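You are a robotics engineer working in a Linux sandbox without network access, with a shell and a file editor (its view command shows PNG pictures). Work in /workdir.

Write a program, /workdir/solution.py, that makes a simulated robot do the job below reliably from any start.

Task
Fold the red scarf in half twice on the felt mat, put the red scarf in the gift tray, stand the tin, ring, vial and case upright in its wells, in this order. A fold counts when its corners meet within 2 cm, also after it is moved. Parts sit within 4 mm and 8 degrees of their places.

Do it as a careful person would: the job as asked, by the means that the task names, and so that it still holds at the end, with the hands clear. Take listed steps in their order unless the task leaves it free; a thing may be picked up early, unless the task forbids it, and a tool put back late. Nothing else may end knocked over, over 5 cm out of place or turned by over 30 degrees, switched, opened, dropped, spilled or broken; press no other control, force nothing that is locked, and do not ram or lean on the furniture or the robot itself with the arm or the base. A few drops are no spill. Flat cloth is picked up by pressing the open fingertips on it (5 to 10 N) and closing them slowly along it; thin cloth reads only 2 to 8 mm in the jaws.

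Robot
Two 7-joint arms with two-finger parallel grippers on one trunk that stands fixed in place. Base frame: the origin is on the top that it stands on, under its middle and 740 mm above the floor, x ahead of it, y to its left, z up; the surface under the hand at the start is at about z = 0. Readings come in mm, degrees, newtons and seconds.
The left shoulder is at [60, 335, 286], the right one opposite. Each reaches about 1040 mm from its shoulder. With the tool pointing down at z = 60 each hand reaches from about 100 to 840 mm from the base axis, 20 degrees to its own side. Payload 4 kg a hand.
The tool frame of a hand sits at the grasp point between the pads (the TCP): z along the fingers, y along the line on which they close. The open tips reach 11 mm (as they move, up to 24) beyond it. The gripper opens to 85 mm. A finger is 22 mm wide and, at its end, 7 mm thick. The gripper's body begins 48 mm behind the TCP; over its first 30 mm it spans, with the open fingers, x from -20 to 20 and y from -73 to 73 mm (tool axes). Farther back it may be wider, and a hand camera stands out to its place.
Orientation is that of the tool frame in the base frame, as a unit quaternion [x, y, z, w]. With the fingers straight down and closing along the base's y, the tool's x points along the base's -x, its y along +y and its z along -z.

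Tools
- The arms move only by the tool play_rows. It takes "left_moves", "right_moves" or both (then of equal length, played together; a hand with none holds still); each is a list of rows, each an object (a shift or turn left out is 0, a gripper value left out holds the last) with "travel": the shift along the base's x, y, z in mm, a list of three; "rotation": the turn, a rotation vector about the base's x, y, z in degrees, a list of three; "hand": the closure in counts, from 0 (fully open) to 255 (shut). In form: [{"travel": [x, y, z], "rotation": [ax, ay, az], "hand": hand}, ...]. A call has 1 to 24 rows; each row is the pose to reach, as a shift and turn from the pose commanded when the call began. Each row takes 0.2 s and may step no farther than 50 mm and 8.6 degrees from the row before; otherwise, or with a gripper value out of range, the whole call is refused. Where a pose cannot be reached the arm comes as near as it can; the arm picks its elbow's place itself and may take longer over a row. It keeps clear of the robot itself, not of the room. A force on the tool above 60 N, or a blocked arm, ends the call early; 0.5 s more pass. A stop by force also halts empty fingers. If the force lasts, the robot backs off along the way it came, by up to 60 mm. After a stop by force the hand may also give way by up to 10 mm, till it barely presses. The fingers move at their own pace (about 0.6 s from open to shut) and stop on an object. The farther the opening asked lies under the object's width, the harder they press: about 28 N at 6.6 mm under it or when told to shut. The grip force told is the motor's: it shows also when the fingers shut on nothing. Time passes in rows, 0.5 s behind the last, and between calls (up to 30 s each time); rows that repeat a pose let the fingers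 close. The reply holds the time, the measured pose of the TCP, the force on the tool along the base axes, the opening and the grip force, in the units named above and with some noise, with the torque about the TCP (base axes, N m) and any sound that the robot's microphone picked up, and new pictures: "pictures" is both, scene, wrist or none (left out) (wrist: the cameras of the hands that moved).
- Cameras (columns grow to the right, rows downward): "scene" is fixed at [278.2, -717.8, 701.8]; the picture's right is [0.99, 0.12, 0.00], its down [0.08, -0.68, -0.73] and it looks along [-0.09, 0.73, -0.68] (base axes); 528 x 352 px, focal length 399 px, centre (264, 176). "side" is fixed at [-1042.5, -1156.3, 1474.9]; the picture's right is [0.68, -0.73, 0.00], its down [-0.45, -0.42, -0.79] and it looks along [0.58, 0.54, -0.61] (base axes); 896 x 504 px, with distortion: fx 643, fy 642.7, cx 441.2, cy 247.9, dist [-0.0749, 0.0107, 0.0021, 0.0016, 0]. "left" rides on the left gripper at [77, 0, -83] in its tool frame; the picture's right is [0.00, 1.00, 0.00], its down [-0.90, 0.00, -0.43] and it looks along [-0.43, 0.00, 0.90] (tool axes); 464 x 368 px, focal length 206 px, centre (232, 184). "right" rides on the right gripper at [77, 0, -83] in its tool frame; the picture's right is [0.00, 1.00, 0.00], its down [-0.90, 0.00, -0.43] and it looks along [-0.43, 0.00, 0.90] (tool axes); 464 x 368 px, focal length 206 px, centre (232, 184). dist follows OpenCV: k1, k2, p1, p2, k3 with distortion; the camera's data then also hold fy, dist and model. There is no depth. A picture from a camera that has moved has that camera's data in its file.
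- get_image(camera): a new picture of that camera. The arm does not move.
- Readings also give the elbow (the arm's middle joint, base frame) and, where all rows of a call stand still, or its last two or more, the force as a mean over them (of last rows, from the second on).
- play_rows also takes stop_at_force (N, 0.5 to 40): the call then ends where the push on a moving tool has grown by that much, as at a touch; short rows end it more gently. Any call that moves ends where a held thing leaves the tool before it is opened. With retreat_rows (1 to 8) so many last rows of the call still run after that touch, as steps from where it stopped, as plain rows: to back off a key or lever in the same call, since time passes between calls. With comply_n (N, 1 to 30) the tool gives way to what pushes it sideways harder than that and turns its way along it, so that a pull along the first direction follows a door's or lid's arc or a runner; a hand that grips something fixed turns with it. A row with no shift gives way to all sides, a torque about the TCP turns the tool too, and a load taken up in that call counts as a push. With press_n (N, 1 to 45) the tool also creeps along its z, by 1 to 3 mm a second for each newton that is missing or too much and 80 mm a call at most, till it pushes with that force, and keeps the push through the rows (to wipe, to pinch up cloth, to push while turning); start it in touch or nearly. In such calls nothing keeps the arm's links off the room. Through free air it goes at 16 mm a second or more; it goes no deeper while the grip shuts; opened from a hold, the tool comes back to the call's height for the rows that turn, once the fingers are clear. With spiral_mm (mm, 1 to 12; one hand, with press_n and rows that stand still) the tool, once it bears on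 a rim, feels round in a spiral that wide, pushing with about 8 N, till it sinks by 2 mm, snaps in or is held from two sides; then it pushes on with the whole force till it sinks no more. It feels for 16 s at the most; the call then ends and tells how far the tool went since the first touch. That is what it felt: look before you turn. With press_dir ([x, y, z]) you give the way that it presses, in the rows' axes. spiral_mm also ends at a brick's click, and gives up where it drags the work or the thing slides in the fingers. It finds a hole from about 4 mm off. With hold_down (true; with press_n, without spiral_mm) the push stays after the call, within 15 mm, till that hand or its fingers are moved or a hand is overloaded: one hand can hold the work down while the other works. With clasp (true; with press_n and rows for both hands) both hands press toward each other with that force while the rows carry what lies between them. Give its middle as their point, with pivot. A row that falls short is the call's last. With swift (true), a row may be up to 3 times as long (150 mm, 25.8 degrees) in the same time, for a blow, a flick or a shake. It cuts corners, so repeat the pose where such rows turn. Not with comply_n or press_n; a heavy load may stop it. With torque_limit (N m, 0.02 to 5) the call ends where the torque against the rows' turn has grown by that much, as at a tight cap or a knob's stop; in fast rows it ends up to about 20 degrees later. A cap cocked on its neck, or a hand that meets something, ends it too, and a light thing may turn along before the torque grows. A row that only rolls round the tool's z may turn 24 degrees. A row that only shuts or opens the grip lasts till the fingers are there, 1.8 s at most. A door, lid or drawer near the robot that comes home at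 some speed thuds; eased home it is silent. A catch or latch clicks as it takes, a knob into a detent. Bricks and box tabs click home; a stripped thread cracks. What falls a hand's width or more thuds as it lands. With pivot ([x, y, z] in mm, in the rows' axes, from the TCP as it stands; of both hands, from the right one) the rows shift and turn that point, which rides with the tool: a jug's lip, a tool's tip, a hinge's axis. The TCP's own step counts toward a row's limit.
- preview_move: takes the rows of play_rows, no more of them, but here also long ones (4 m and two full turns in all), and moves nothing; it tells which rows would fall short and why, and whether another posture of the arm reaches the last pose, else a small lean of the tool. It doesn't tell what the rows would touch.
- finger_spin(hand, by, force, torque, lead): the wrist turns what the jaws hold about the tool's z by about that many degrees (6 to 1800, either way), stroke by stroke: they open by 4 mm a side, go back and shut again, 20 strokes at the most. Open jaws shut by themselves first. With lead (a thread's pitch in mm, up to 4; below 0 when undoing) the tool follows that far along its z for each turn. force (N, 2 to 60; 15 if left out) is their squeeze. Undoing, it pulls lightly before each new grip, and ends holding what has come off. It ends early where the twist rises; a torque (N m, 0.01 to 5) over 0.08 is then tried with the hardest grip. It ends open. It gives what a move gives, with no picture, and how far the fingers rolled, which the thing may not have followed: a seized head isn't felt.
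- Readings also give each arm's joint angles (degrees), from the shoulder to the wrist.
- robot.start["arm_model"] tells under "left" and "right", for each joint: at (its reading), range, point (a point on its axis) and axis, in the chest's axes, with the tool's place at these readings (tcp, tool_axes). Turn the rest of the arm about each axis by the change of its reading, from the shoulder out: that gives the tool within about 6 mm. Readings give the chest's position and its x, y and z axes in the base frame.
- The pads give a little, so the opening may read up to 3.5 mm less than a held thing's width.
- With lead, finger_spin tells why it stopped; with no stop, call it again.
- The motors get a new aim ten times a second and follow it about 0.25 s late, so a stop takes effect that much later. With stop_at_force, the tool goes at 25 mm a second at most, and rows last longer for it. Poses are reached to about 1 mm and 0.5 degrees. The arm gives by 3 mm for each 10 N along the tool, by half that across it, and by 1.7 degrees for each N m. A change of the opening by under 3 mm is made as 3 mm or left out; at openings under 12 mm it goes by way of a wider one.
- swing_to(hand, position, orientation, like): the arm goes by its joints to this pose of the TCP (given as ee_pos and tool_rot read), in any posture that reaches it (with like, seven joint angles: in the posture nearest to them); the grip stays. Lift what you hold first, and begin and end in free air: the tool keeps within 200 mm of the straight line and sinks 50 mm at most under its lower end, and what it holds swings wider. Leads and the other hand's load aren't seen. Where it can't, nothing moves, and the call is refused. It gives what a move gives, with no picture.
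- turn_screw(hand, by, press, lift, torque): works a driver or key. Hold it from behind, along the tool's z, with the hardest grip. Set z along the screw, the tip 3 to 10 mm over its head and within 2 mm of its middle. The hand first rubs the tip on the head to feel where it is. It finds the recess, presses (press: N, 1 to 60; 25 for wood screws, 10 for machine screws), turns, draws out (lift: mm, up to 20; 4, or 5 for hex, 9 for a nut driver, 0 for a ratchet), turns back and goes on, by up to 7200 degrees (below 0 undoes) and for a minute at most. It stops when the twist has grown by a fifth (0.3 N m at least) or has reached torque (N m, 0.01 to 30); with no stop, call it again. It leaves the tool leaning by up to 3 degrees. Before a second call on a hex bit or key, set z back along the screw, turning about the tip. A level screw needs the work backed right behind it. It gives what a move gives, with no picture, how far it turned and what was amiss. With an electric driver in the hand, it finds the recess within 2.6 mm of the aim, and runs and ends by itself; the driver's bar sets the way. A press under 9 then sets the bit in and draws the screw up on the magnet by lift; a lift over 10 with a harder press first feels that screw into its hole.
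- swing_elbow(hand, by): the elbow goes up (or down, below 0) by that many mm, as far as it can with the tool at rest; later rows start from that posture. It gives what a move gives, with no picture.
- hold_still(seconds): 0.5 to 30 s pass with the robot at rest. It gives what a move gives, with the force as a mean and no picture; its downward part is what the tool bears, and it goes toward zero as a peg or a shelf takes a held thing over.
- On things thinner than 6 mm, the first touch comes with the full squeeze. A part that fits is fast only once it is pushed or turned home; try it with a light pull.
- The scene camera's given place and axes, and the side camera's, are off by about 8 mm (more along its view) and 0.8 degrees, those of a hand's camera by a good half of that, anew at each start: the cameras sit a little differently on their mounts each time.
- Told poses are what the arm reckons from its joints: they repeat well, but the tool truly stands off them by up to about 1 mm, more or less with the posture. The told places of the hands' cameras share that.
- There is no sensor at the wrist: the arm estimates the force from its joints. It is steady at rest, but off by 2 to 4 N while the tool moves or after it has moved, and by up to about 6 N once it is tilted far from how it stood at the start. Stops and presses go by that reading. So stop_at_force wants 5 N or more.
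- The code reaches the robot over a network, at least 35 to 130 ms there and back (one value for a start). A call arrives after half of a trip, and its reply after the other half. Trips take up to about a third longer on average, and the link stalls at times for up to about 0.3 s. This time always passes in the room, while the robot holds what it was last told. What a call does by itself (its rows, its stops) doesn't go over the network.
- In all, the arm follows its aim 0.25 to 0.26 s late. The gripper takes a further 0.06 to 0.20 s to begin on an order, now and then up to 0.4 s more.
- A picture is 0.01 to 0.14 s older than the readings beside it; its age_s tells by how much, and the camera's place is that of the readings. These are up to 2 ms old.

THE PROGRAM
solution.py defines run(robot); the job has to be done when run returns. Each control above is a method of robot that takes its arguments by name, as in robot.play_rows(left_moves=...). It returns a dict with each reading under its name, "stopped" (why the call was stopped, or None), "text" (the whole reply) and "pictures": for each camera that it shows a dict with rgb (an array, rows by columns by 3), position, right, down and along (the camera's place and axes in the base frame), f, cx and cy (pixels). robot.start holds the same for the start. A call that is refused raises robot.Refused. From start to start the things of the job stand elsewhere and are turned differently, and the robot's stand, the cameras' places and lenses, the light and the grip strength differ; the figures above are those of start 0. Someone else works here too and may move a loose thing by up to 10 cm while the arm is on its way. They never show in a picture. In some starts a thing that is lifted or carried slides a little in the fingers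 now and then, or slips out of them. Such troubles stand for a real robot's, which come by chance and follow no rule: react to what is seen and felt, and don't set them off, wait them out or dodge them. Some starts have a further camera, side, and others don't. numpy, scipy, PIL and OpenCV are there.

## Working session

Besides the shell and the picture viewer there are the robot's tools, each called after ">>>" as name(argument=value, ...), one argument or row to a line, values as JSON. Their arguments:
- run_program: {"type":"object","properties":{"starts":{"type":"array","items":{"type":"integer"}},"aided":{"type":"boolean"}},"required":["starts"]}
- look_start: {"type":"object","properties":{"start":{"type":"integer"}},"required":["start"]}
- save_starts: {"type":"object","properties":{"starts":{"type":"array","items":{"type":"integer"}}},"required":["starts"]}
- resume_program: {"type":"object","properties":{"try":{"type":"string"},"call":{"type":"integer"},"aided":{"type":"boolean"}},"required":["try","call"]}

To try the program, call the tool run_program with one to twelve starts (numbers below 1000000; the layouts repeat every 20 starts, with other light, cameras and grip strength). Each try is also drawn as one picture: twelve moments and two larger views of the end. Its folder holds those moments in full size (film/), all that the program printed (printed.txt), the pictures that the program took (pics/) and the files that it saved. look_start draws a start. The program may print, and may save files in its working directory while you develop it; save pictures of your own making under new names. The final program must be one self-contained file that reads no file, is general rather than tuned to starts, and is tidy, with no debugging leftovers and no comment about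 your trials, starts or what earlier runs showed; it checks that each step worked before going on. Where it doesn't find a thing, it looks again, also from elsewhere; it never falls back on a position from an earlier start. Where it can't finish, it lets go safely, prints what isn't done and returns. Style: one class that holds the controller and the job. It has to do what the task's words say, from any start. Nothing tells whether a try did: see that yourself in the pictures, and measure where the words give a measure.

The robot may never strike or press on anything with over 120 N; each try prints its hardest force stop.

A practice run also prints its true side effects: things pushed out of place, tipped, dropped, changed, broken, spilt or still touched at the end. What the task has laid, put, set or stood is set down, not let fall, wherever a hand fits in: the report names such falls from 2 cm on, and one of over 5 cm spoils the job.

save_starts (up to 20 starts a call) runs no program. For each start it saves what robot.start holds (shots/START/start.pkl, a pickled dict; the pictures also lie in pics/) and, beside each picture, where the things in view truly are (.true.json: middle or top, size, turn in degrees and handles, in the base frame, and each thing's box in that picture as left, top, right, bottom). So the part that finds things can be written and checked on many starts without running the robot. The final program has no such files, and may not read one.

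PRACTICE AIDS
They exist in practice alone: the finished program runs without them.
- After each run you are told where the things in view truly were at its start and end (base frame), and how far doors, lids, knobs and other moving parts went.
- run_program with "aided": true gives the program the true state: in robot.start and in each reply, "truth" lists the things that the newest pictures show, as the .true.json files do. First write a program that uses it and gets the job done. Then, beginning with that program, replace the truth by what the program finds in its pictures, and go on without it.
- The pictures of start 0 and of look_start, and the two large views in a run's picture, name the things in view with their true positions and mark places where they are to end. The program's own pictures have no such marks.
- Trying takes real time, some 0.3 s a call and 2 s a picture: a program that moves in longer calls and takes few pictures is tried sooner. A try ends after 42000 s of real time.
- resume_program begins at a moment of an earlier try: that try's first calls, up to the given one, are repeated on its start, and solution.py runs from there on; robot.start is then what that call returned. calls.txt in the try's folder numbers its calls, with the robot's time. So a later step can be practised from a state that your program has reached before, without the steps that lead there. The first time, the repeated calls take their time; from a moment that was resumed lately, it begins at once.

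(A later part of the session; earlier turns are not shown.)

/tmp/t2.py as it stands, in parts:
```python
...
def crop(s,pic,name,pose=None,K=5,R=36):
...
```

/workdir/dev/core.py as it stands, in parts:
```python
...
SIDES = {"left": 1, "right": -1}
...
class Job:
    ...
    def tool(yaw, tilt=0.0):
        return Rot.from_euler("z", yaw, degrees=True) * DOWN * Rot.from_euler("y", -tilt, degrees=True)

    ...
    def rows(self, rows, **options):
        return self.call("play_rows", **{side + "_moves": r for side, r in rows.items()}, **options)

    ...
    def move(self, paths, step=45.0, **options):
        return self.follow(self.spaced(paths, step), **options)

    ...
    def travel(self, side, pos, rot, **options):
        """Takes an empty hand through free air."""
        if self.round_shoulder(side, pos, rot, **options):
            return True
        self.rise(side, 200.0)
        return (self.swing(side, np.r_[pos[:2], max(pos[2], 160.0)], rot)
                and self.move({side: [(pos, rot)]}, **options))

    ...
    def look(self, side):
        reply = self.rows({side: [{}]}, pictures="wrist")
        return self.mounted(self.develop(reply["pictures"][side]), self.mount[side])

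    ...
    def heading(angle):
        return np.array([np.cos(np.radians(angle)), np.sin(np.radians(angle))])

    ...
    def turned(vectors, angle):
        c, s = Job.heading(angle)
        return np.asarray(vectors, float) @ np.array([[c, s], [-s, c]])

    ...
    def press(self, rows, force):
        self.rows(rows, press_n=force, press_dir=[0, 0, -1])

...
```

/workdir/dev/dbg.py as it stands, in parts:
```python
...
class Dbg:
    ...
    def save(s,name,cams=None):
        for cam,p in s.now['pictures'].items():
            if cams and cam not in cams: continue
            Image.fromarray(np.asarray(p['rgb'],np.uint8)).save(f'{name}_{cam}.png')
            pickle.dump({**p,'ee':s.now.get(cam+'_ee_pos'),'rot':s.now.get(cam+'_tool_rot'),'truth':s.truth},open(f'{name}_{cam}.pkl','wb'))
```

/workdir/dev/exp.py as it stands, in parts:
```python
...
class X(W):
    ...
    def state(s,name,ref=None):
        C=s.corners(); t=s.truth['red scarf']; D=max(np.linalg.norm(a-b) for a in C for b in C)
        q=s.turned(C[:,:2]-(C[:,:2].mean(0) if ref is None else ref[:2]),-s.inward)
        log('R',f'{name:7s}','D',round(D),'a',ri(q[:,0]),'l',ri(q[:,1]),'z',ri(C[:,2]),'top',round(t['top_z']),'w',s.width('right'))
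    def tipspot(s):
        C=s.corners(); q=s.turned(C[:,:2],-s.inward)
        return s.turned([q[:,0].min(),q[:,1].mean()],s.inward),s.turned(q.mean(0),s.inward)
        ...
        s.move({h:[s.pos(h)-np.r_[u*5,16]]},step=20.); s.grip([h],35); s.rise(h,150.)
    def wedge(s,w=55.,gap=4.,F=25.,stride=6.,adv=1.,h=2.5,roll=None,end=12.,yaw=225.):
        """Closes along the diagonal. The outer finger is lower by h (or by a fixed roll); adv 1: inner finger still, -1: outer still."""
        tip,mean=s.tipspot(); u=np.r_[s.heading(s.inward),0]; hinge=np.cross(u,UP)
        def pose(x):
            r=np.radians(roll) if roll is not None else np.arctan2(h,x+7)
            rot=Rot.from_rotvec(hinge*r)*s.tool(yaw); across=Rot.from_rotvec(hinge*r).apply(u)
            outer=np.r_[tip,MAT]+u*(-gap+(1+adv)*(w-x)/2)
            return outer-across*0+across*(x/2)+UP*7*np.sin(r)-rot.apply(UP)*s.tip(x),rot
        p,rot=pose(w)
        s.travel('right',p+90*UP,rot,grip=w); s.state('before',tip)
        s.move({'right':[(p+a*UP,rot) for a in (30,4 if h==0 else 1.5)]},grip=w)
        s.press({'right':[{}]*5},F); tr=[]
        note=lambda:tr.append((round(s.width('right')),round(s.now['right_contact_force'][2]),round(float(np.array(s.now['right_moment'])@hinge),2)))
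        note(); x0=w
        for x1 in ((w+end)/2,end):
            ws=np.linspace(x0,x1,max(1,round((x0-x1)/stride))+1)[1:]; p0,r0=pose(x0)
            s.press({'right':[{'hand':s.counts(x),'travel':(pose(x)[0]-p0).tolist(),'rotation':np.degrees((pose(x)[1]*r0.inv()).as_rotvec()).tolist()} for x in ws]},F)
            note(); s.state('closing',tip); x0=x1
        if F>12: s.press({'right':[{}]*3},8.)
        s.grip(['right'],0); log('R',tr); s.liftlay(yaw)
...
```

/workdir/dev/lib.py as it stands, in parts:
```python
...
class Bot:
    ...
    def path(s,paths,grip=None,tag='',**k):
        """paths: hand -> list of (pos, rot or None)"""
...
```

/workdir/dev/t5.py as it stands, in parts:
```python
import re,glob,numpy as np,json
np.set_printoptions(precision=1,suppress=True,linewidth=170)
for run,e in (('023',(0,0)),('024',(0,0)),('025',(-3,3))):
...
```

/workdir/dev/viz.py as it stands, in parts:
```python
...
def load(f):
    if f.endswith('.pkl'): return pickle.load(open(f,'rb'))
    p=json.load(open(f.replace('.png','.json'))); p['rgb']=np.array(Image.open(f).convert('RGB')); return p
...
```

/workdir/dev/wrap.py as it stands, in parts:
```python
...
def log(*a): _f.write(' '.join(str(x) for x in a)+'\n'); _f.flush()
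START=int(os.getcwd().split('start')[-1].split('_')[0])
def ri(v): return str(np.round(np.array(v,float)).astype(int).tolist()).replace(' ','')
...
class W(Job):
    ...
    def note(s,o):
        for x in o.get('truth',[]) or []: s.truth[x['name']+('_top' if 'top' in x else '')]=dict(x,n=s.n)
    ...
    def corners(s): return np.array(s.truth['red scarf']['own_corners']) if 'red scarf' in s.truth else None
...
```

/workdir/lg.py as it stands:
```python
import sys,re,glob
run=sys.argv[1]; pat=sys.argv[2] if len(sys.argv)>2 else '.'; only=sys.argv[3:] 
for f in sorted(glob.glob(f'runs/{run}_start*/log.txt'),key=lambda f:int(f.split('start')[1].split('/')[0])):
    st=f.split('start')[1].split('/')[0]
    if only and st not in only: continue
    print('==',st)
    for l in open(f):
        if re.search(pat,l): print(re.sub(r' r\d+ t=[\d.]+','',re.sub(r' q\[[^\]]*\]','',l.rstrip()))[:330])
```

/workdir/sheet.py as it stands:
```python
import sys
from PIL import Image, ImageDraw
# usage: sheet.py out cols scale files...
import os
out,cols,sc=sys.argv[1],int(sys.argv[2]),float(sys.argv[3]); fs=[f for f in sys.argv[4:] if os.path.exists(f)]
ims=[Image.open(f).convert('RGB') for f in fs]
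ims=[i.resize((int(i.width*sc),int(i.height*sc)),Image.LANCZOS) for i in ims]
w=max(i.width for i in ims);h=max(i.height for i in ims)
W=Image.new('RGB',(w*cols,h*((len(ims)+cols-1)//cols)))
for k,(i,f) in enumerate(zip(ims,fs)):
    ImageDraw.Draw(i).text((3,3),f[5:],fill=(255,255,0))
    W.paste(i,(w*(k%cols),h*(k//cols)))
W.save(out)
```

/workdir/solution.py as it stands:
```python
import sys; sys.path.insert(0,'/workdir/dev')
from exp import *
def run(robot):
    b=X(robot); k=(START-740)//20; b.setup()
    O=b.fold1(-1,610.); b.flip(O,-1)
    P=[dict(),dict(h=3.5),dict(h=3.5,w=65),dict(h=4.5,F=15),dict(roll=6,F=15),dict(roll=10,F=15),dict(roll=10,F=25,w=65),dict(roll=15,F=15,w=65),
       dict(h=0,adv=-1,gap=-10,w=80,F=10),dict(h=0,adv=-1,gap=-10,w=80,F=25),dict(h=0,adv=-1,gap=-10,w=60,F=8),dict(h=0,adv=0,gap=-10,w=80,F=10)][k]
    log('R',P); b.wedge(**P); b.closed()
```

```bash
cd /workdir && python3 lg.py 030 'flip|fold1|pinch' 740 940 | cut -c1-260 | grep -v "R pinchX" | tail -32; python3 lg.py 030 '^R (closing|shut)' 760 840 860 880
```

```text
== 940
[4 fold1 ] l[399.3,514.6,129.6] F[3,0,0] w85.3 g0
[5 fold1 ] r[400.1,191.4,129.2] F[0,0,0] w85.3 g0
[6 pinch ] l[399.7,513.6,27.5] F[2,0,2] w32.8 g0 r[399.8,192.5,27.3] F[1,-1,0] w33.6 g0
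[7 pinch ] l[401.0,513.9,26.5] F[-3,-4,42] w37.6 g8 r[401.4,193.3,26.4] F[-4,-12,35] w36.3 g7
[8 pinch ] l[400.9,514.5,28.3] F[-6,-2,43] w13.2 g6 r[401.2,197.8,28.0] F[-7,-8,41] w12.8 g5 S[[232,536,3],[232,176,3],[570,175,3],[571,535,3]] top3 op0.97
[9 pinch ] l[401.3,513.8,28.4] F[3,0,6] w9.2 g0 r[402.4,194.9,28.0] F[1,0,10] w10.1 g0 S[[236,534,3],[241,174,3],[563,173,3],[564,533,3]] top6 op0.92
[10 pinch ] l[400.1,513.5,28.1] F[1,0,6] w0.0 g2 r[400.3,195.4,27.6] F[-1,-2,11] w1.3 g2 S[[238,534,3],[243,174,3],[555,170,3],[560,530,3]] top4 op0.91
R pinch {'left': 0.0, 'right': 1.3}
[11 fold1 ] l[400.1,513.7,50.5] F[3,0,0] w0.0 g0 S[[238,534,3],[243,174,3],[555,169,3],[561,529,3]] top4 op0.91 stopped in row 1 (left hand): the held thing left the tool; the commanded pose is now the measured one
[12 fold1 ] l[400.1,513.7,50.5] F[3,0,0] w32.8 g0 S[[238,534,3],[243,173,3],[555,169,3],[561,529,3]] top4 op0.91
[13 pinch ] l[400.5,513.6,27.5] F[1,-1,4] w32.8 g0
[14 pinch ] l[401.4,513.7,26.4] F[-4,-5,40] w37.6 g8 S[[238,534,3],[243,174,3],[556,169,3],[561,529,3]] top4 op0.91
[15 pinch ] l[400.4,514.6,28.0] F[-5,-4,40] w13.7 g9 S[[248,540,3],[239,180,3],[559,175,3],[550,535,3]] top4 op0.89
[16 pinch ] l[399.9,514.3,28.1] F[-1,0,9] w10.1 g2 S[[250,541,3],[239,181,3],[559,177,3],[546,536,3]] top4 op0.89
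[17 pinch ] l[400.2,514.1,27.9] F[0,0,8] w1.7 g3 S[[258,545,3],[239,185,3],[560,178,3],[541,538,3]] top6 op0.87
R pinch {'left': 1.7}
[18 fold1 ] r[400.9,194.9,52.9] F[-1,-1,0] w0.0 g0 S[[258,545,3],[239,185,3],[560,179,3],[541,538,3]] top6 op0.87
[19 fold1 ] r[400.8,195.1,53.1] F[-1,-1,0] w33.2 g0
[20 pinch ] r[399.1,192.6,27.9] F[2,0,2] w33.6 g1
[21 pinch ] r[401.1,192.8,26.4] F[-4,-12,36] w37.2 g7 S[[258,545,3],[239,185,3],[561,179,3],[541,539,3]] top6 op0.87
[22 pinch ] r[402.5,197.3,27.9] F[-3,-9,42] w14.1 g10 S[[258,544,3],[253,184,3],[554,178,3],[541,538,3]] top20 op0.84
[23 pinch ] r[400.5,194.7,27.9] F[0,0,11] w10.7 g3 S[[258,542,3],[254,181,3],[549,175,3],[542,534,3]] top23 op0.83
[24 pinch ] r[400.0,194.6,28.0] F[0,1,11] w2.1 g4 S[[257,540,3],[258,180,3],[544,173,3],[542,533,3]] top24 op0.83
R pinch {'right': 2.1}
[25 fold1 ] l[609.5,456.5,232.6] F[2,2,0] w1.7 g3 r[609.8,136.6,227.9] F[1,0,1] w2.1 g4 S[[619,480,64],[566,132,81],[590,117,67],[619,475,65]] top220 op0.12
[26 fold1 ] l[609.2,456.7,232.7] F[2,2,0] w1.7 g2 r[609.7,136.6,228.2] F[1,0,1] w2.1 g4 S[[623,480,65],[570,132,80],[596,117,67],[623,475,66]] top220 op0.12
[27 fold1 ] l[330.2,456.8,36.4] F[5,0,1] w1.7 g2 r[329.5,139.0,35.4] F[0,1,0] w2.1 g4 S[[474,479,3],[461,119,3],[469,113,3],[472,473,4]] top22 op0.44
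[28 flip ] r[329.6,139.0,35.5] F[0,1,0] w26.0 g0 S[[474,479,3],[462,119,3],[469,113,3],[473,473,4]] top15 op0.45
[29 flip ] r[325.0,138.4,110.0] F[0,-1,0] w26.0 g0
[30 flip ] r[419.6,-161.3,240.4] F[0,0,0] w26.0 g0
[31 flip ] l[379.5,141.4,70.9] F[3,0,-1] w0.0 g0 S[[538,164,4],[461,118,3],[466,110,4],[533,169,3]] top27 op0.28 stopped in row 24 (left hand): the held thing left the tool; the commanded pose is now the measured one
== 760
R closing D 18 a [0,6,0,12] l [-3,-8,3,8] z [12,3,4,5] top 33 w 36.0
R closing D 18 a [21,20,23,20] l [-6,-11,0,7] z [15,3,4,4] top 30 w 13.6
R shut    D 19 a [3,2,3,4] l [-2,-6,6,14] z [14,3,3,4] top 33 w 1.6
== 840
R closing D 4 a [4,6,4,4] l [-2,1,2,-2] z [4,3,3,4] top 27 w 36.0
R closing D 6 a [27,25,28,25] l [-3,-2,1,-4] z [5,3,4,3] top 27 w 13.2
R shut    D 6 a [4,2,3,3] l [1,2,6,0] z [5,3,3,4] top 29 w 2.0
== 860
R closing D 16 a [4,6,4,8] l [-7,-4,3,7] z [3,3,3,4] top 23 w 40.8
R closing D 15 a [34,34,34,33] l [-10,-5,2,5] z [3,3,4,3] top 23 w 12.4
R shut    D 15 a [4,2,3,5] l [-4,1,8,11] z [4,3,4,4] top 31 w 1.6
== 880
R closing D 12 a [12,11,11,12] l [-5,-1,7,-5] z [4,3,3,3] top 26 w 40.1
R closing D 16 a [40,38,40,41] l [-7,-2,9,-6] z [5,3,4,4] top 27 w 11.9
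R shut    D 14 a [6,4,6,7] l [-3,3,11,-2] z [5,3,6,4] top 31 w 2.7
```

```bash
cd /workdir && python3 sheet.py pics/a.png 4 0.8 runs/030_start{880,860,840,780}/v*liftlay*.png
```

```text
(no output)
```

View /workdir/pics/a.png

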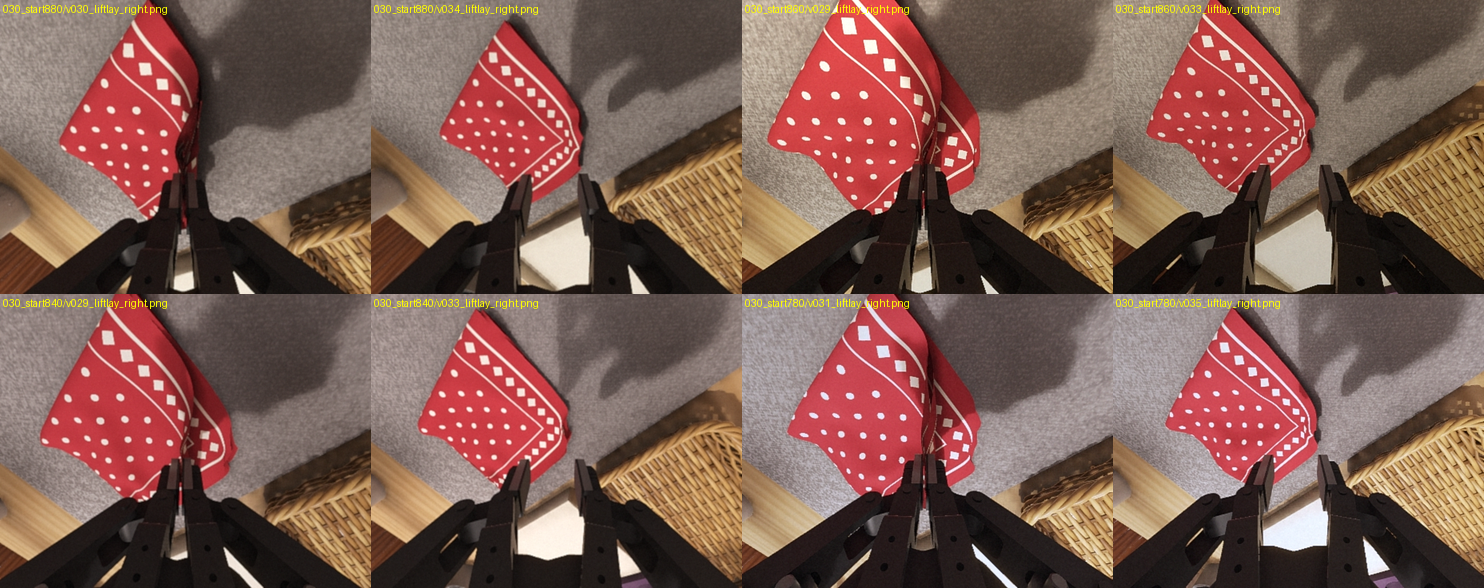

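```bash
cd /workdir
tail -12 runs/020_start0/solution.py | cut -c1-260; python3 lg.py 030 'flip|fold1|pinch' 740 | cut -c1-240 | tail -12; python3 lg.py 028 'pinch' 760 960| cut -c1-240 | grep -v "^\[2[0-9]\|^\[3[0-9]" | head -24
```

```text
            b.tag='seed'; b.mv({'left':(b.pos('left')+[0,0,lift],b.tool(270,25))},step=15); rep('seed2')
            ang=lift/D; pr[1]+=D-np.sqrt(D*D-lift**2)*1.0
            b.tag='down'; b.mv({'right':R(80)},pictures='wrist'); b.save('seed'); b.mv({'right':R(2.5)})
            b.rows({'right':[{'hand':b.counts(v),'travel':[0,0,b.tip(v)-b.tip(w2)]} for v,_ in ramp(w2,7,st=5)]}); b.shut(['right'])
    rep('b2')
    tip={h:b.pos(h)+b.ori(h).apply([0,0,24]) for h in SIDES}; d=np.linalg.norm(tip['left']-tip['right'])/2; m=(tip['left']+tip['right'])[:2]/2; log('P half',d)
    def P(c,z): return {h:(np.r_[c+[0,sg*d],z]-r.apply([0,0,24]),r) for h,sg,r in (('left',1,b.tool(270,10)),('right',-1,b.tool(90,max(t,5))))}
    b.tag='lift'; b.go([P(m,100),P(m,210)]); b.report('lift2')
    m0=m+[-170,0]; b.go([P(m0,210)]); b.rows({h:[{}]*5 for h in SIDES})
    b.tag='lay2'; b.go([P(m0+[x,0],z) for x,z in ((25,195),(45,166),(255,28),(280,16))],step=25); b.report('lay2')
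    b.tag='open'; b.rows({h:[{'hand':b.counts(26)}] for h in SIDES}); e=m0+[280,0]
    b.tag='up'; b.go([P(e+[5,0],70),b.duo(e+[-70,0],200,90,90,Y)],pictures='wrist'); b.save('f2'); b.report('fold2')
[7 pinch ] l[400.6,515.2,27.9] F[-9,-6,43] w13.2 g9 r[403.2,197.8,28.0] F[-6,-6,40] w13.2 g8 S[[231,536,3],[235,176,3],[574,177,3],[570,538,3]] top14 op0.97
[8 pinch ] l[400.2,515.0,28.1] F[-3,-1,9] w10.1 g1 r[401.6,197.0,28.0] F[0,4,10] w10.1 g0 S[[232,536,3],[235,176,3],[571,177,3],[568,537,3]] top15 op0.97
[9 pinch ] l[399.5,514.4,27.7] F[-3,-2,7] w1.7 g5 r[400.5,195.6,28.0] F[-1,2,11] w2.0 g5 S[[236,534,3],[240,174,3],[565,175,3],[562,535,3]] top18 op0.92
R pinch {'left': 1.7, 'right': 2.0}
[10 fold1 ] l[609.8,457.5,232.4] F[-1,-1,0] w1.1 g4 r[609.0,136.4,226.9] F[-2,2,0] w1.7 g5 S[[611,474,40],[573,122,59],[591,116,52],[625,474,47]] top216 op0.09
[11 fold1 ] l[610.1,456.4,234.8] F[-2,-1,0] w1.1 g4 r[610.4,138.0,234.8] F[-2,-1,0] w1.7 g4 S[[617,471,42],[568,123,69],[584,115,63],[629,470,49]] top224 op0.1
[12 fold1 ] l[610.4,456.3,233.9] F[-1,-1,0] w1.1 g4 r[610.4,138.0,234.8] F[-2,0,0] w1.7 g5 S[[616,471,41],[571,121,69],[586,114,63],[628,469,48]] top223 op0.1
[13 fold1 ] l[329.4,456.9,36.1] F[0,-2,0] w1.1 g4 r[329.8,139.0,36.3] F[0,0,-1] w1.7 g4 S[[495,472,3],[479,112,3],[483,111,3],[489,471,4]] top18 op0.48
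[14 flip ] r[329.8,139.0,36.2] F[0,0,-1] w26.0 g0 S[[496,472,3],[479,112,3],[483,111,3],[489,471,4]] top19 op0.49
[15 flip ] r[325.0,138.9,110.0] F[-2,1,-2] w25.5 g0 S[[496,472,3],[479,112,3],[483,111,3],[489,471,4]] top20 op0.49
[16 flip ] r[420.2,-161.2,240.4] F[0,1,-1] w25.5 g0
[17 flip ] l[478.1,233.0,114.7] F[-1,-1,-1] w0.0 g0 S[[537,402,8],[479,112,3],[483,110,3],[527,389,5]] top40 op0.36 stopped in row 16 (left hand): the held thing left the tool; the commanded pose is now the measured one
== 760
[5 pinch ] l[399.6,514.5,27.4] F[2,2,6] w32.8 g0 r[400.1,192.0,27.4] F[1,2,4] w33.6 g0
[6 pinch ] l[401.1,514.8,26.6] F[-3,-2,42] w35.6 g7 r[401.4,192.5,26.7] F[-5,-10,37] w36.0 g7
[7 pinch ] l[401.5,515.7,28.0] F[-5,-2,43] w6.8 g8 r[402.0,196.9,28.1] F[-4,-6,43] w13.2 g9 S[[235,538,3],[233,178,3],[572,177,3],[567,537,3]] top3 op0.97
[8 pinch ] l[400.7,515.4,28.0] F[1,3,10] w9.6 g0 r[400.3,195.9,28.2] F[2,4,10] w10.0 g0 S[[235,538,3],[233,178,3],[569,175,3],[567,535,3]] top3 op0.96
[9 pinch ] l[399.9,514.6,27.9] F[-1,1,8] w0.0 g1 r[399.8,194.4,28.0] F[0,0,11] w0.4 g2 S[[238,536,3],[239,176,3],[561,173,3],[560,533,3]] top4 op0.93
R pinch {'left': 0.0, 'right': 0.4}
[12 pinch ] l[400.0,514.5,27.2] F[0,0,2] w32.8 g0 r[399.7,192.9,27.7] F[1,1,2] w33.2 g1
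[13 pinch ] l[401.1,514.6,26.6] F[-5,-3,41] w36.0 g7 r[401.2,192.6,26.6] F[-5,-11,36] w36.0 g7 S[[237,533,3],[238,173,3],[561,170,3],[560,531,3]] top4 op0.92
[14 pinch ] l[400.7,515.1,28.2] F[-7,-1,41] w12.8 g8 r[402.3,198.0,28.0] F[-4,-6,40] w10.0 g1 S[[248,536,3],[254,176,3],[550,171,3],[551,532,3]] top7 op0.87
[15 pinch ] l[399.8,514.9,28.1] F[-1,2,8] w10.4 g1 r[400.8,196.2,28.2] F[2,5,10] w9.6 g0 S[[248,536,3],[253,176,3],[550,171,3],[548,532,3]] top7 op0.86
[16 pinch ] l[399.9,514.5,27.9] F[-1,1,7] w1.2 g2 r[400.0,195.0,28.2] F[-1,3,11] w2.0 g7 S[[254,537,3],[256,177,3],[543,170,3],[540,530,3]] top8 op0.82
R pinch {'left': 1.2, 'right': 2.0}
== 960
[5 pinch ] l[399.2,513.4,27.4] F[2,-1,2] w32.8 g0 r[399.0,193.1,27.5] F[-1,0,2] w32.8 g0
[6 pinch ] l[400.8,513.8,26.8] F[-4,-5,40] w35.6 g8 r[400.5,193.2,26.7] F[-8,-12,36] w35.6 g9
[7 pinch ] l[401.9,515.4,28.3] F[-4,-2,41] w7.6 g5 r[403.2,198.5,28.2] F[-5,-8,41] w10.4 g7 S[[236,539,3],[236,178,3],[573,179,3],[566,539,3]] top15 op0.94
[8 pinch ] l[400.8,515.3,28.6] F[1,0,7] w5.6 g0 r[401.8,197.7,28.2] F[1,4,10] w7.6 g0 S[[236,539,3],[236,178,3],[571,178,3],[565,538,3]] top15 op0.94
[9 pinch ] l[399.5,515.1,27.8] F[0,0,8] w0.0 g19 r[401.5,196.6,28.0] F[0,2,10] w1.5 g18 S[[240,538,3],[239,178,3],[567,178,3],[558,538,3]] top16 op0.93
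R pinch {'left': 0.0, 'right': 1.5}
[12 pinch ] l[399.7,514.3,27.4] F[0,1,1] w32.8 g0
[13 pinch ] l[400.9,514.5,26.6] F[-5,-3,40] w35.6 g8
[14 pinch ] l[402.5,515.3,27.8] F[-3,-1,41] w11.6 g2 S[[260,546,3],[239,187,3],[567,182,3],[545,541,3]] top15 op0.88
[15 pinch ] l[402.3,515.0,28.1] F[2,2,7] w6.0 g0 S[[261,547,3],[239,187,3],[567,182,3],[544,542,3]] top15 op0.88
```

```bash
cd /workdir && sed -n 14,26p runs/030_start840/calls.txt | cut -c1-150; grep -n "flip\]\|flip \]\|R flip" runs/030_start840/log.txt | cut -c1-100
cat >> dev/exp.py <<'E'
def resumed(robot):
    base=pickle.load(open('/workdir/shots/0/start.pkl','rb'))
    class R:
        def __getattr__(s,k): return getattr(robot,k)
    r=R(); r.start={**base,**robot.start}; b=X(r); b.inward=135.; b.scarf={h:np.array([400,353,0.]) for h in SIDES}
    b.rows({'right':[{}]},pictures='scene')
    return b
E
python3 - <<'E'
import re
s=open('/workdir/dev/exp.py').read()
s=s.replace("roll=None,end=12.,yaw=225.):","roll=None,end=12.,yaw=225.,n=2,pics=False):")
s=s.replace("for x1 in ((w+end)/2,end):","for x1 in np.linspace(w,end,n+1)[1:]:")
s=s.replace("            note(); s.state('closing',tip); x0=x1","            note(); s.state('closing',tip); x0=x1\n            if pics: s.look('right')")
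open('/workdir/dev/exp.py','w').write(s)
s=open('/workdir/dev/wrap.py').read()
s=s.replace("START=int(os.getcwd().split('start')[-1].split('_')[0])","import re\nSTART=int((re.findall(r'start(\\d+)',os.getcwd()) or [0])[-1])")
open('/workdir/dev/wrap.py','w').write(s)
E
cat > solution.py <<'E'
import sys; sys.path.insert(0,'/workdir/dev')
from exp import *
def run(robot):
    b=resumed(robot); b.wedge(roll=15,F=15,w=65,n=5,pics=True)
E
```

```text
14 49.1 s play_rows
15 52.3 s play_rows
16 57.7 s play_rows
17 58.9 s play_rows
18 59.9 s play_rows
19 61.8 s play_rows
20 65.2 s play_rows
21 67.4 s play_rows
22 68.6 s play_rows
23 70.2 s play_rows
24 71.9 s play_rows
25 73.3 s play_rows
26 74.5 s play_rows
15:[13 flip ] r6 t=48.1 r[329.5,139.1,36.0] F[0,-1,1] w26.1 g0 q[51,50,-15,86,16,47,18] S[[482,479,3
16:[14 flip ] r6 t=49.1 r[325.5,139.1,111.1] F[-1,0,0] w26.1 g0 q[51,43,-17,83,14,56,19] S[[482,479,
17:[15 flip ] r16 t=52.3 r[420.0,-161.2,239.3] F[-1,0,0] w26.1 g0 q[29,16,5,100,-2,64,-23] S[[482,47
18:[16 flip ] r32 t=57.7 l[380.1,140.9,71.5] F[0,0,0] w2.0 g6 q[8,34,-32,118,30,36,30] S[[523,148,3]
19:[17 flip ] r7 t=58.9 l[329.6,141.7,39.8] F[1,0,1] w2.0 g6 q[16,35,-25,127,35,25,20] S[[481,114,5]
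20:[18 flip ] r4 t=59.9 l[329.7,141.6,39.8] F[1,0,1] w26.1 g0 q[16,35,-26,127,36,25,20] S[[483,116,5
21:[19 flip ] r3 t=61.8 l[409.7,237.5,190.0] F[0,1,0] w26.1 g0 q[-19,21,-43,111,18,55,57]
23:R flip    D 7 a [-2,3,-3,1] l [-2,1,3,-2] z [5,3,4,4] top 27 w 26.1
```

>>> resume_program(
  try="030_start840",
  call=20,
  aided=true,
)

```text
start 840: the program ran to its end; ended at 98 s after 22 calls; force stops 0; side effects: none; picture: runs/031_start840/film.png
truly, at the start (base frame, mm): red scarf middle [400.0, 353.0, 3.0], its own corners [[220.0, 533.0, 3.0], [220.0, 173.0, 3.0], [580.0, 173.0, 3.0], [580.0, 533.0, 3.0]], 100% lying open; felt mat top [460.0, 373.0, 3.0], turned 90.0 degrees; gift tray top [292.0, -38.0, 4.0], turned 90.0 degrees; hair pin tin middle [81.0, -224.0, 13.0], turned -163.0 degrees; wooden scarf ring middle [187.0, -309.0, 13.0], turned 4.0 degrees; glitter vial middle [101.0, -143.0, 21.0], turned -26.0 degrees; brooch case middle [392.0, -306.0, 15.0], turned -133.0 degrees; small wicker basket middle [504.0, -79.0, 20.0], turned -91.0 degrees; gift tray middle [292.0, -78.0, 15.0], turned -90.0 degrees
truly, at the end (base frame, mm): red scarf middle [399.0, 203.0, 8.0], its own corners [[464.0, 141.0, 3.0], [460.0, 138.0, 3.0], [452.0, 143.0, 4.0], [459.0, 140.0, 4.0]], 24% lying open; felt mat top [460.0, 373.0, 3.0], turned 90.0 degrees; gift tray top [292.0, -38.0, 4.0], turned 90.0 degrees; hair pin tin middle [81.0, -224.0, 13.0], turned -163.0 degrees; wooden scarf ring middle [187.0, -309.0, 13.0], turned 4.0 degrees; glitter vial middle [101.0, -143.0, 21.0], turned -26.0 degrees; brooch case middle [392.0, -306.0, 15.0], turned -133.0 degrees; small wicker basket middle [504.0, -79.0, 20.0], turned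 -91.0 degrees; gift tray middle [292.0, -78.0, 15.0], turned -90.0 degrees; folded teal t-shirt middle [345.0, 768.0, 31.0], turned -89.0 degrees; folded teal t-shirt middle [355.0, 772.0, 10.0], turned -91.0 degrees
```

```bash
cd /workdir; d=$(ls -td runs/* | head -1); echo $d; grep ^R $d/log.txt; ls $d
```

```text
runs/031_start840
R before  D 7 a [1,6,0,4] l [-2,1,3,-2] z [5,3,4,4] top 27 w 64.7
R closing D 7 a [1,6,0,4] l [-2,1,3,-2] z [5,3,4,4] top 27 w 57.1
R closing D 5 a [7,7,7,7] l [-3,0,1,-2] z [5,3,3,4] top 27 w 46.5
R closing D 5 a [16,15,17,16] l [-4,-1,1,-2] z [5,3,4,4] top 27 w 35.3
R closing D 4 a [28,26,28,28] l [-4,-2,0,-2] z [4,3,4,4] top 27 w 24.1
R closing D 5 a [40,38,41,40] l [-4,-2,1,-2] z [4,3,4,4] top 27 w 13.2
R [(66, 14, -0.97), (57, 16, -0.86), (46, 14, -0.68), (35, 14, -0.92), (24, 15, -0.83), (13, 14, -0.59)]
R shut    D 7 a [6,0,3,6] l [0,3,6,2] z [6,3,4,5] top 32 w 2.3
R lifted  D 70 a [6,-45,-35,6] l [1,3,6,2] z [52,3,4,51] top 72 w 2.3
R laid    D 12 a [-6,-6,4,-3] l [-2,3,5,3] z [3,3,4,4] top 25 w 34.6
calls.txt
film
film.png
log.txt
pics
printed.txt
solution.py
v001_resumed_scene.pkl
v001_resumed_scene.png
v006_wedge_right.pkl
v006_wedge_right.png
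v008_wedge_right.pkl
v008_wedge_right.png
v010_wedge_right.pkl
v010_wedge_right.png
v012_wedge_right.pkl
v012_wedge_right.png
v014_wedge_right.pkl
v014_wedge_right.png
v018_liftlay_right.pkl
v018_liftlay_right.png
v022_liftlay_right.pkl
v022_liftlay_right.png
```

```bash
cd /workdir && cat > dev/crop.py <<'E'
import sys
from PIL import Image
x0,y0,x1,y1,sc,cols=map(int,sys.argv[1:7]); fs=sys.argv[7:]
ims=[Image.open(f).crop((x0,y0,x1,y1)).resize(((x1-x0)*sc,(y1-y0)*sc),Image.BICUBIC) for f in fs]
w,h=ims[0].size; S=Image.new('RGB',(w*cols,h*((len(ims)+cols-1)//cols)))
for i,m in enumerate(ims): S.paste(m,(i%cols*w,i//cols*h))
S.save('/workdir/pics/a.png')
E
python3 dev/crop.py 140 130 320 250 3 3 runs/031_start840/v0{06,08,10,12,14,18}*.png
```

```text
(no output)
```

View /workdir/pics/a.png

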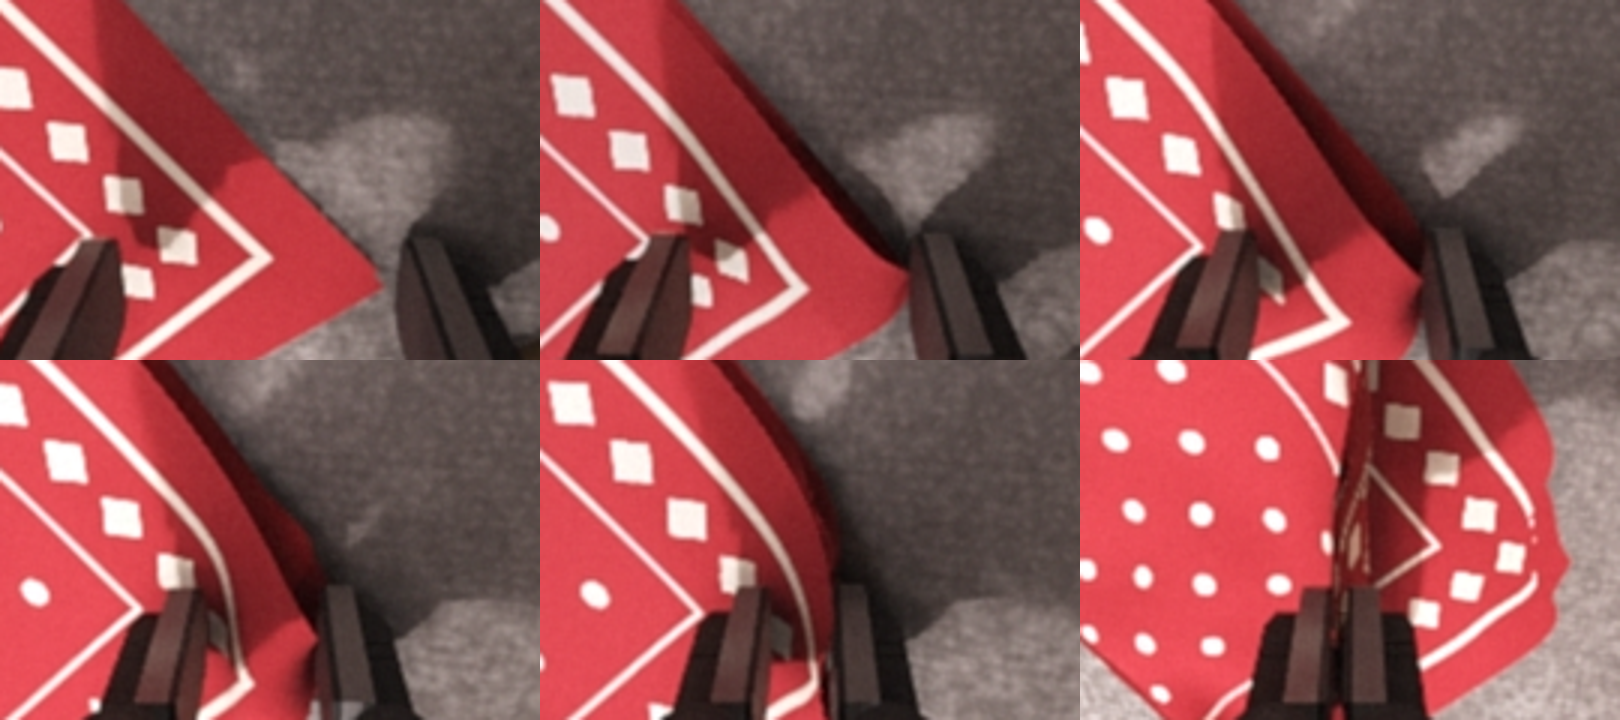

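```bash
cd /workdir
cat >> dev/exp.py <<'E'
RUN=int(re.findall(r'/(\d+)_start',os.getcwd())[-1])
def curl(s,push=6.,path=((4,4),(8,9),(14,14)),lean=2.,F=6.):
    tip,mean=s.tipspot(); u=np.r_[s.heading(s.inward),0]; hinge=np.cross(u,UP)
    rot=Rot.from_rotvec(-hinge*np.radians(lean))*s.tool(225.)
    p=np.r_[tip,MAT]-u*(7+4)-rot.apply(UP)*24
    s.travel('right',p+90*UP,rot,grip=0.); s.state('before',tip)
    s.move({'right':[(p+a*UP,rot) for a in (30,1.5)]}); s.press({'right':[{}]*4},F)
    inner=s.turned(s.corners()[:,:2]-tip,-s.inward)[:,0].max()
    s.press({'right':[{'travel':(u*(4+inner+push)*f).tolist()} for f in (.25,.5,.75,1,1)]},F); s.state('pushed',tip)
    s.rows({'right':[{'travel':(u*a+UP*z).tolist()} for a,z in path]}); s.state('curled',tip); s.look('right')
    s.move({'right':[s.pos('right')-u*25]}); s.state('left',tip); s.look('right')
X.curl=curl
E
cat > solution.py <<'E'
import sys; sys.path.insert(0,'/workdir/dev')
from exp import *
def run(robot):
    b=resumed(robot)
    f,P={32:(b.wedge,dict(roll=8,F=12,w=84)),33:(b.curl,dict(push=3)),34:(b.curl,dict(push=0,path=((3,3),(7,6),(12,10),(18,14)))),35:(b.wedge,dict(roll=8,F=12,w=84,adv=1.5))}[RUN]
    log('R',f.__name__,P); f(**P)
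E
```

```text
(no output)
```

>>> resume_program(
  try="030_start840",
  call=20,
  aided=true,
)

```text
start 840: the program ran to its end; ended at 89 s after 13 calls; force stops 0; side effects: none; picture: runs/032_start840/film.png
truly, at the start (base frame, mm): red scarf middle [400.0, 353.0, 3.0], its own corners [[220.0, 533.0, 3.0], [220.0, 173.0, 3.0], [580.0, 173.0, 3.0], [580.0, 533.0, 3.0]], 100% lying open; felt mat top [460.0, 373.0, 3.0], turned 90.0 degrees; gift tray top [292.0, -38.0, 4.0], turned 90.0 degrees; hair pin tin middle [81.0, -224.0, 13.0], turned -163.0 degrees; wooden scarf ring middle [187.0, -309.0, 13.0], turned 4.0 degrees; glitter vial middle [101.0, -143.0, 21.0], turned -26.0 degrees; brooch case middle [392.0, -306.0, 15.0], turned -133.0 degrees; small wicker basket middle [504.0, -79.0, 20.0], turned -91.0 degrees; gift tray middle [292.0, -78.0, 15.0], turned -90.0 degrees
truly, at the end (base frame, mm): red scarf middle [401.0, 203.0, 9.0], its own corners [[443.0, 158.0, 4.0], [440.0, 156.0, 3.0], [435.0, 156.0, 7.0], [439.0, 158.0, 5.0]], 22% lying open; felt mat top [460.0, 373.0, 3.0], turned 90.0 degrees; gift tray top [292.0, -38.0, 4.0], turned 90.0 degrees; hair pin tin middle [81.0, -224.0, 13.0], turned -163.0 degrees; wooden scarf ring middle [187.0, -309.0, 13.0], turned 4.0 degrees; glitter vial middle [101.0, -143.0, 21.0], turned -26.0 degrees; brooch case middle [392.0, -306.0, 15.0], turned -133.0 degrees; small wicker basket middle [504.0, -79.0, 20.0], turned -91.0 degrees; gift tray middle [292.0, -78.0, 15.0], turned -90.0 degrees; folded teal t-shirt middle [345.0, 768.0, 31.0], turned -89.0 degrees; folded teal t-shirt middle [355.0, 772.0, 10.0], turned -91.0 degrees
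```

>>> resume_program(
  try="030_start840",
  call=20,
  aided=true,
)

```text
start 840: the program ran to its end; ended at 80 s after 9 calls; force stops 0; side effects: none; picture: runs/033_start840/film.png
truly, at the start (base frame, mm): red scarf middle [400.0, 353.0, 3.0], its own corners [[220.0, 533.0, 3.0], [220.0, 173.0, 3.0], [580.0, 173.0, 3.0], [580.0, 533.0, 3.0]], 100% lying open; felt mat top [460.0, 373.0, 3.0], turned 90.0 degrees; gift tray top [292.0, -38.0, 4.0], turned 90.0 degrees; hair pin tin middle [81.0, -224.0, 13.0], turned -163.0 degrees; wooden scarf ring middle [187.0, -309.0, 13.0], turned 4.0 degrees; glitter vial middle [101.0, -143.0, 21.0], turned -26.0 degrees; brooch case middle [392.0, -306.0, 15.0], turned -133.0 degrees; small wicker basket middle [504.0, -79.0, 20.0], turned -91.0 degrees; gift tray middle [292.0, -78.0, 15.0], turned -90.0 degrees
truly, at the end (base frame, mm): red scarf middle [399.0, 204.0, 8.0], its own corners [[476.0, 124.0, 10.0], [474.0, 122.0, 3.0], [466.0, 124.0, 4.0], [473.0, 124.0, 9.0]], 25% lying open; felt mat top [460.0, 373.0, 3.0], turned 90.0 degrees; hair pin tin middle [81.0, -224.0, 13.0], turned -163.0 degrees; wooden scarf ring middle [187.0, -309.0, 13.0], turned 4.0 degrees; glitter vial middle [101.0, -143.0, 21.0], turned -26.0 degrees; brooch case middle [392.0, -306.0, 15.0], turned -133.0 degrees; small wicker basket middle [504.0, -79.0, 20.0], turned -91.0 degrees; gift tray middle [292.0, -78.0, 15.0], turned -90.0 degrees; folded teal t-shirt middle [345.0, 768.0, 31.0], turned -89.0 degrees; folded teal t-shirt middle [355.0, 772.0, 10.0], turned -91.0 degrees
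```

>>> resume_program(
  try="030_start840",
  call=20,
  aided=true,
)

```text
start 840: the program ran to its end; ended at 77 s after 9 calls; force stops 0; side effects: none; picture: runs/034_start840/film.png
truly, at the start (base frame, mm): red scarf middle [400.0, 353.0, 3.0], its own corners [[220.0, 533.0, 3.0], [220.0, 173.0, 3.0], [580.0, 173.0, 3.0], [580.0, 533.0, 3.0]], 100% lying open; felt mat top [460.0, 373.0, 3.0], turned 90.0 degrees; gift tray top [292.0, -38.0, 4.0], turned 90.0 degrees; hair pin tin middle [81.0, -224.0, 13.0], turned -163.0 degrees; wooden scarf ring middle [187.0, -309.0, 13.0], turned 4.0 degrees; glitter vial middle [101.0, -143.0, 21.0], turned -26.0 degrees; brooch case middle [392.0, -306.0, 15.0], turned -133.0 degrees; small wicker basket middle [504.0, -79.0, 20.0], turned -91.0 degrees; gift tray middle [292.0, -78.0, 15.0], turned -90.0 degrees
truly, at the end (base frame, mm): red scarf middle [399.0, 204.0, 8.0], its own corners [[479.0, 120.0, 14.0], [475.0, 121.0, 3.0], [469.0, 123.0, 5.0], [473.0, 124.0, 5.0]], 25% lying open; felt mat top [460.0, 373.0, 3.0], turned 90.0 degrees; hair pin tin middle [81.0, -224.0, 13.0], turned -163.0 degrees; wooden scarf ring middle [187.0, -309.0, 13.0], turned 4.0 degrees; glitter vial middle [101.0, -143.0, 21.0], turned -26.0 degrees; brooch case middle [392.0, -306.0, 15.0], turned -133.0 degrees; small wicker basket middle [504.0, -79.0, 20.0], turned -91.0 degrees; gift tray middle [292.0, -78.0, 15.0], turned -90.0 degrees; folded teal t-shirt middle [345.0, 768.0, 31.0], turned -89.0 degrees; folded teal t-shirt middle [355.0, 772.0, 10.0], turned -91.0 degrees
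```

>>> resume_program(
  try="030_start840",
  call=20,
  aided=true,
)

```text
start 840: the program ran to its end; ended at 84 s after 13 calls; force stops 0; side effects: none; picture: runs/035_start840/film.png
truly, at the start (base frame, mm): red scarf middle [400.0, 353.0, 3.0], its own corners [[220.0, 533.0, 3.0], [220.0, 173.0, 3.0], [580.0, 173.0, 3.0], [580.0, 533.0, 3.0]], 100% lying open; felt mat top [460.0, 373.0, 3.0], turned 90.0 degrees; gift tray top [292.0, -38.0, 4.0], turned 90.0 degrees; hair pin tin middle [81.0, -224.0, 13.0], turned -163.0 degrees; wooden scarf ring middle [187.0, -309.0, 13.0], turned 4.0 degrees; glitter vial middle [101.0, -143.0, 21.0], turned -26.0 degrees; brooch case middle [392.0, -306.0, 15.0], turned -133.0 degrees; small wicker basket middle [504.0, -79.0, 20.0], turned -91.0 degrees; gift tray middle [292.0, -78.0, 15.0], turned -90.0 degrees
truly, at the end (base frame, mm): red scarf middle [396.0, 209.0, 10.0], its own corners [[433.0, 169.0, 3.0], [429.0, 163.0, 3.0], [421.0, 172.0, 7.0], [430.0, 168.0, 3.0]], 21% lying open; felt mat top [460.0, 373.0, 3.0], turned 90.0 degrees; hair pin tin middle [81.0, -224.0, 13.0], turned -163.0 degrees; wooden scarf ring middle [187.0, -309.0, 13.0], turned 4.0 degrees; glitter vial middle [101.0, -143.0, 21.0], turned -26.0 degrees; brooch case middle [392.0, -306.0, 15.0], turned -133.0 degrees; small wicker basket middle [504.0, -79.0, 20.0], turned -91.0 degrees; gift tray middle [292.0, -78.0, 15.0], turned -90.0 degrees; folded teal t-shirt middle [345.0, 768.0, 31.0], turned -89.0 degrees; folded teal t-shirt middle [355.0, 772.0, 10.0], turned -91.0 degrees
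```

```bash
cd /workdir; grep -h ^R runs/03[2-5]_*/log.txt | grep -v before
```

```text
R wedge {'roll': 8, 'F': 12, 'w': 84}
R closing D 5 a [21,21,21,21] l [-3,-2,2,-3] z [5,3,4,3] top 27 w 50.8
R closing D 7 a [62,61,62,62] l [-4,-2,3,-2] z [5,3,4,4] top 33 w 9.2
R [(87, 11, -0.84), (51, 12, -0.66), (9, 11, -0.47)]
R shut    D 6 a [3,2,3,3] l [0,3,6,0] z [5,3,4,4] top 34 w 2.6
R lifted  D 8 a [2,-3,2,3] l [0,3,7,1] z [44,40,43,43] top 71 w 2.6
R laid    D 9 a [-4,-3,1,-1] l [0,4,7,3] z [4,3,7,5] top 33 w 34.6
R curl {'push': 3}
R pushed  D 4 a [6,6,5,6] l [-2,1,2,-2] z [5,3,4,4] top 27 w 0.0
R curled  D 15 a [23,12,22,23] l [-1,1,3,0] z [12,3,8,12] top 27 w 0.0
R left    D 12 a [12,12,19,14] l [-2,1,5,0] z [10,3,4,9] top 27 w 0.0
R curl {'push': 0, 'path': ((3, 3), (7, 6), (12, 10), (18, 14))}
R pushed  D 6 a [1,6,1,4] l [-2,1,3,-2] z [5,3,4,4] top 27 w 0.0
R curled  D 17 a [24,11,23,22] l [0,1,3,-1] z [14,3,12,13] top 32 w 0.0
R left    D 14 a [7,11,16,14] l [-2,1,3,0] z [15,3,5,5] top 27 w 0.0
R wedge {'roll': 8, 'F': 12, 'w': 84, 'adv': 1.5}
R closing D 5 a [29,28,30,30] l [-2,-2,2,-3] z [7,3,4,6] top 30 w 51.2
R closing D 6 a [77,76,78,77] l [-2,-3,1,-2] z [9,3,4,7] top 42 w 13.2
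R [(87, 11, -0.85), (51, 12, -0.78), (13, 13, -0.5)]
R shut    D 6 a [2,1,2,2] l [2,1,5,2] z [9,3,4,7] top 41 w 2.3
R lifted  D 62 a [2,-41,3,2] l [2,3,5,2] z [48,3,43,46] top 79 w 2.3
R laid    D 13 a [-7,-9,3,-6] l [0,7,6,2] z [3,3,7,3] top 31 w 34.6
```

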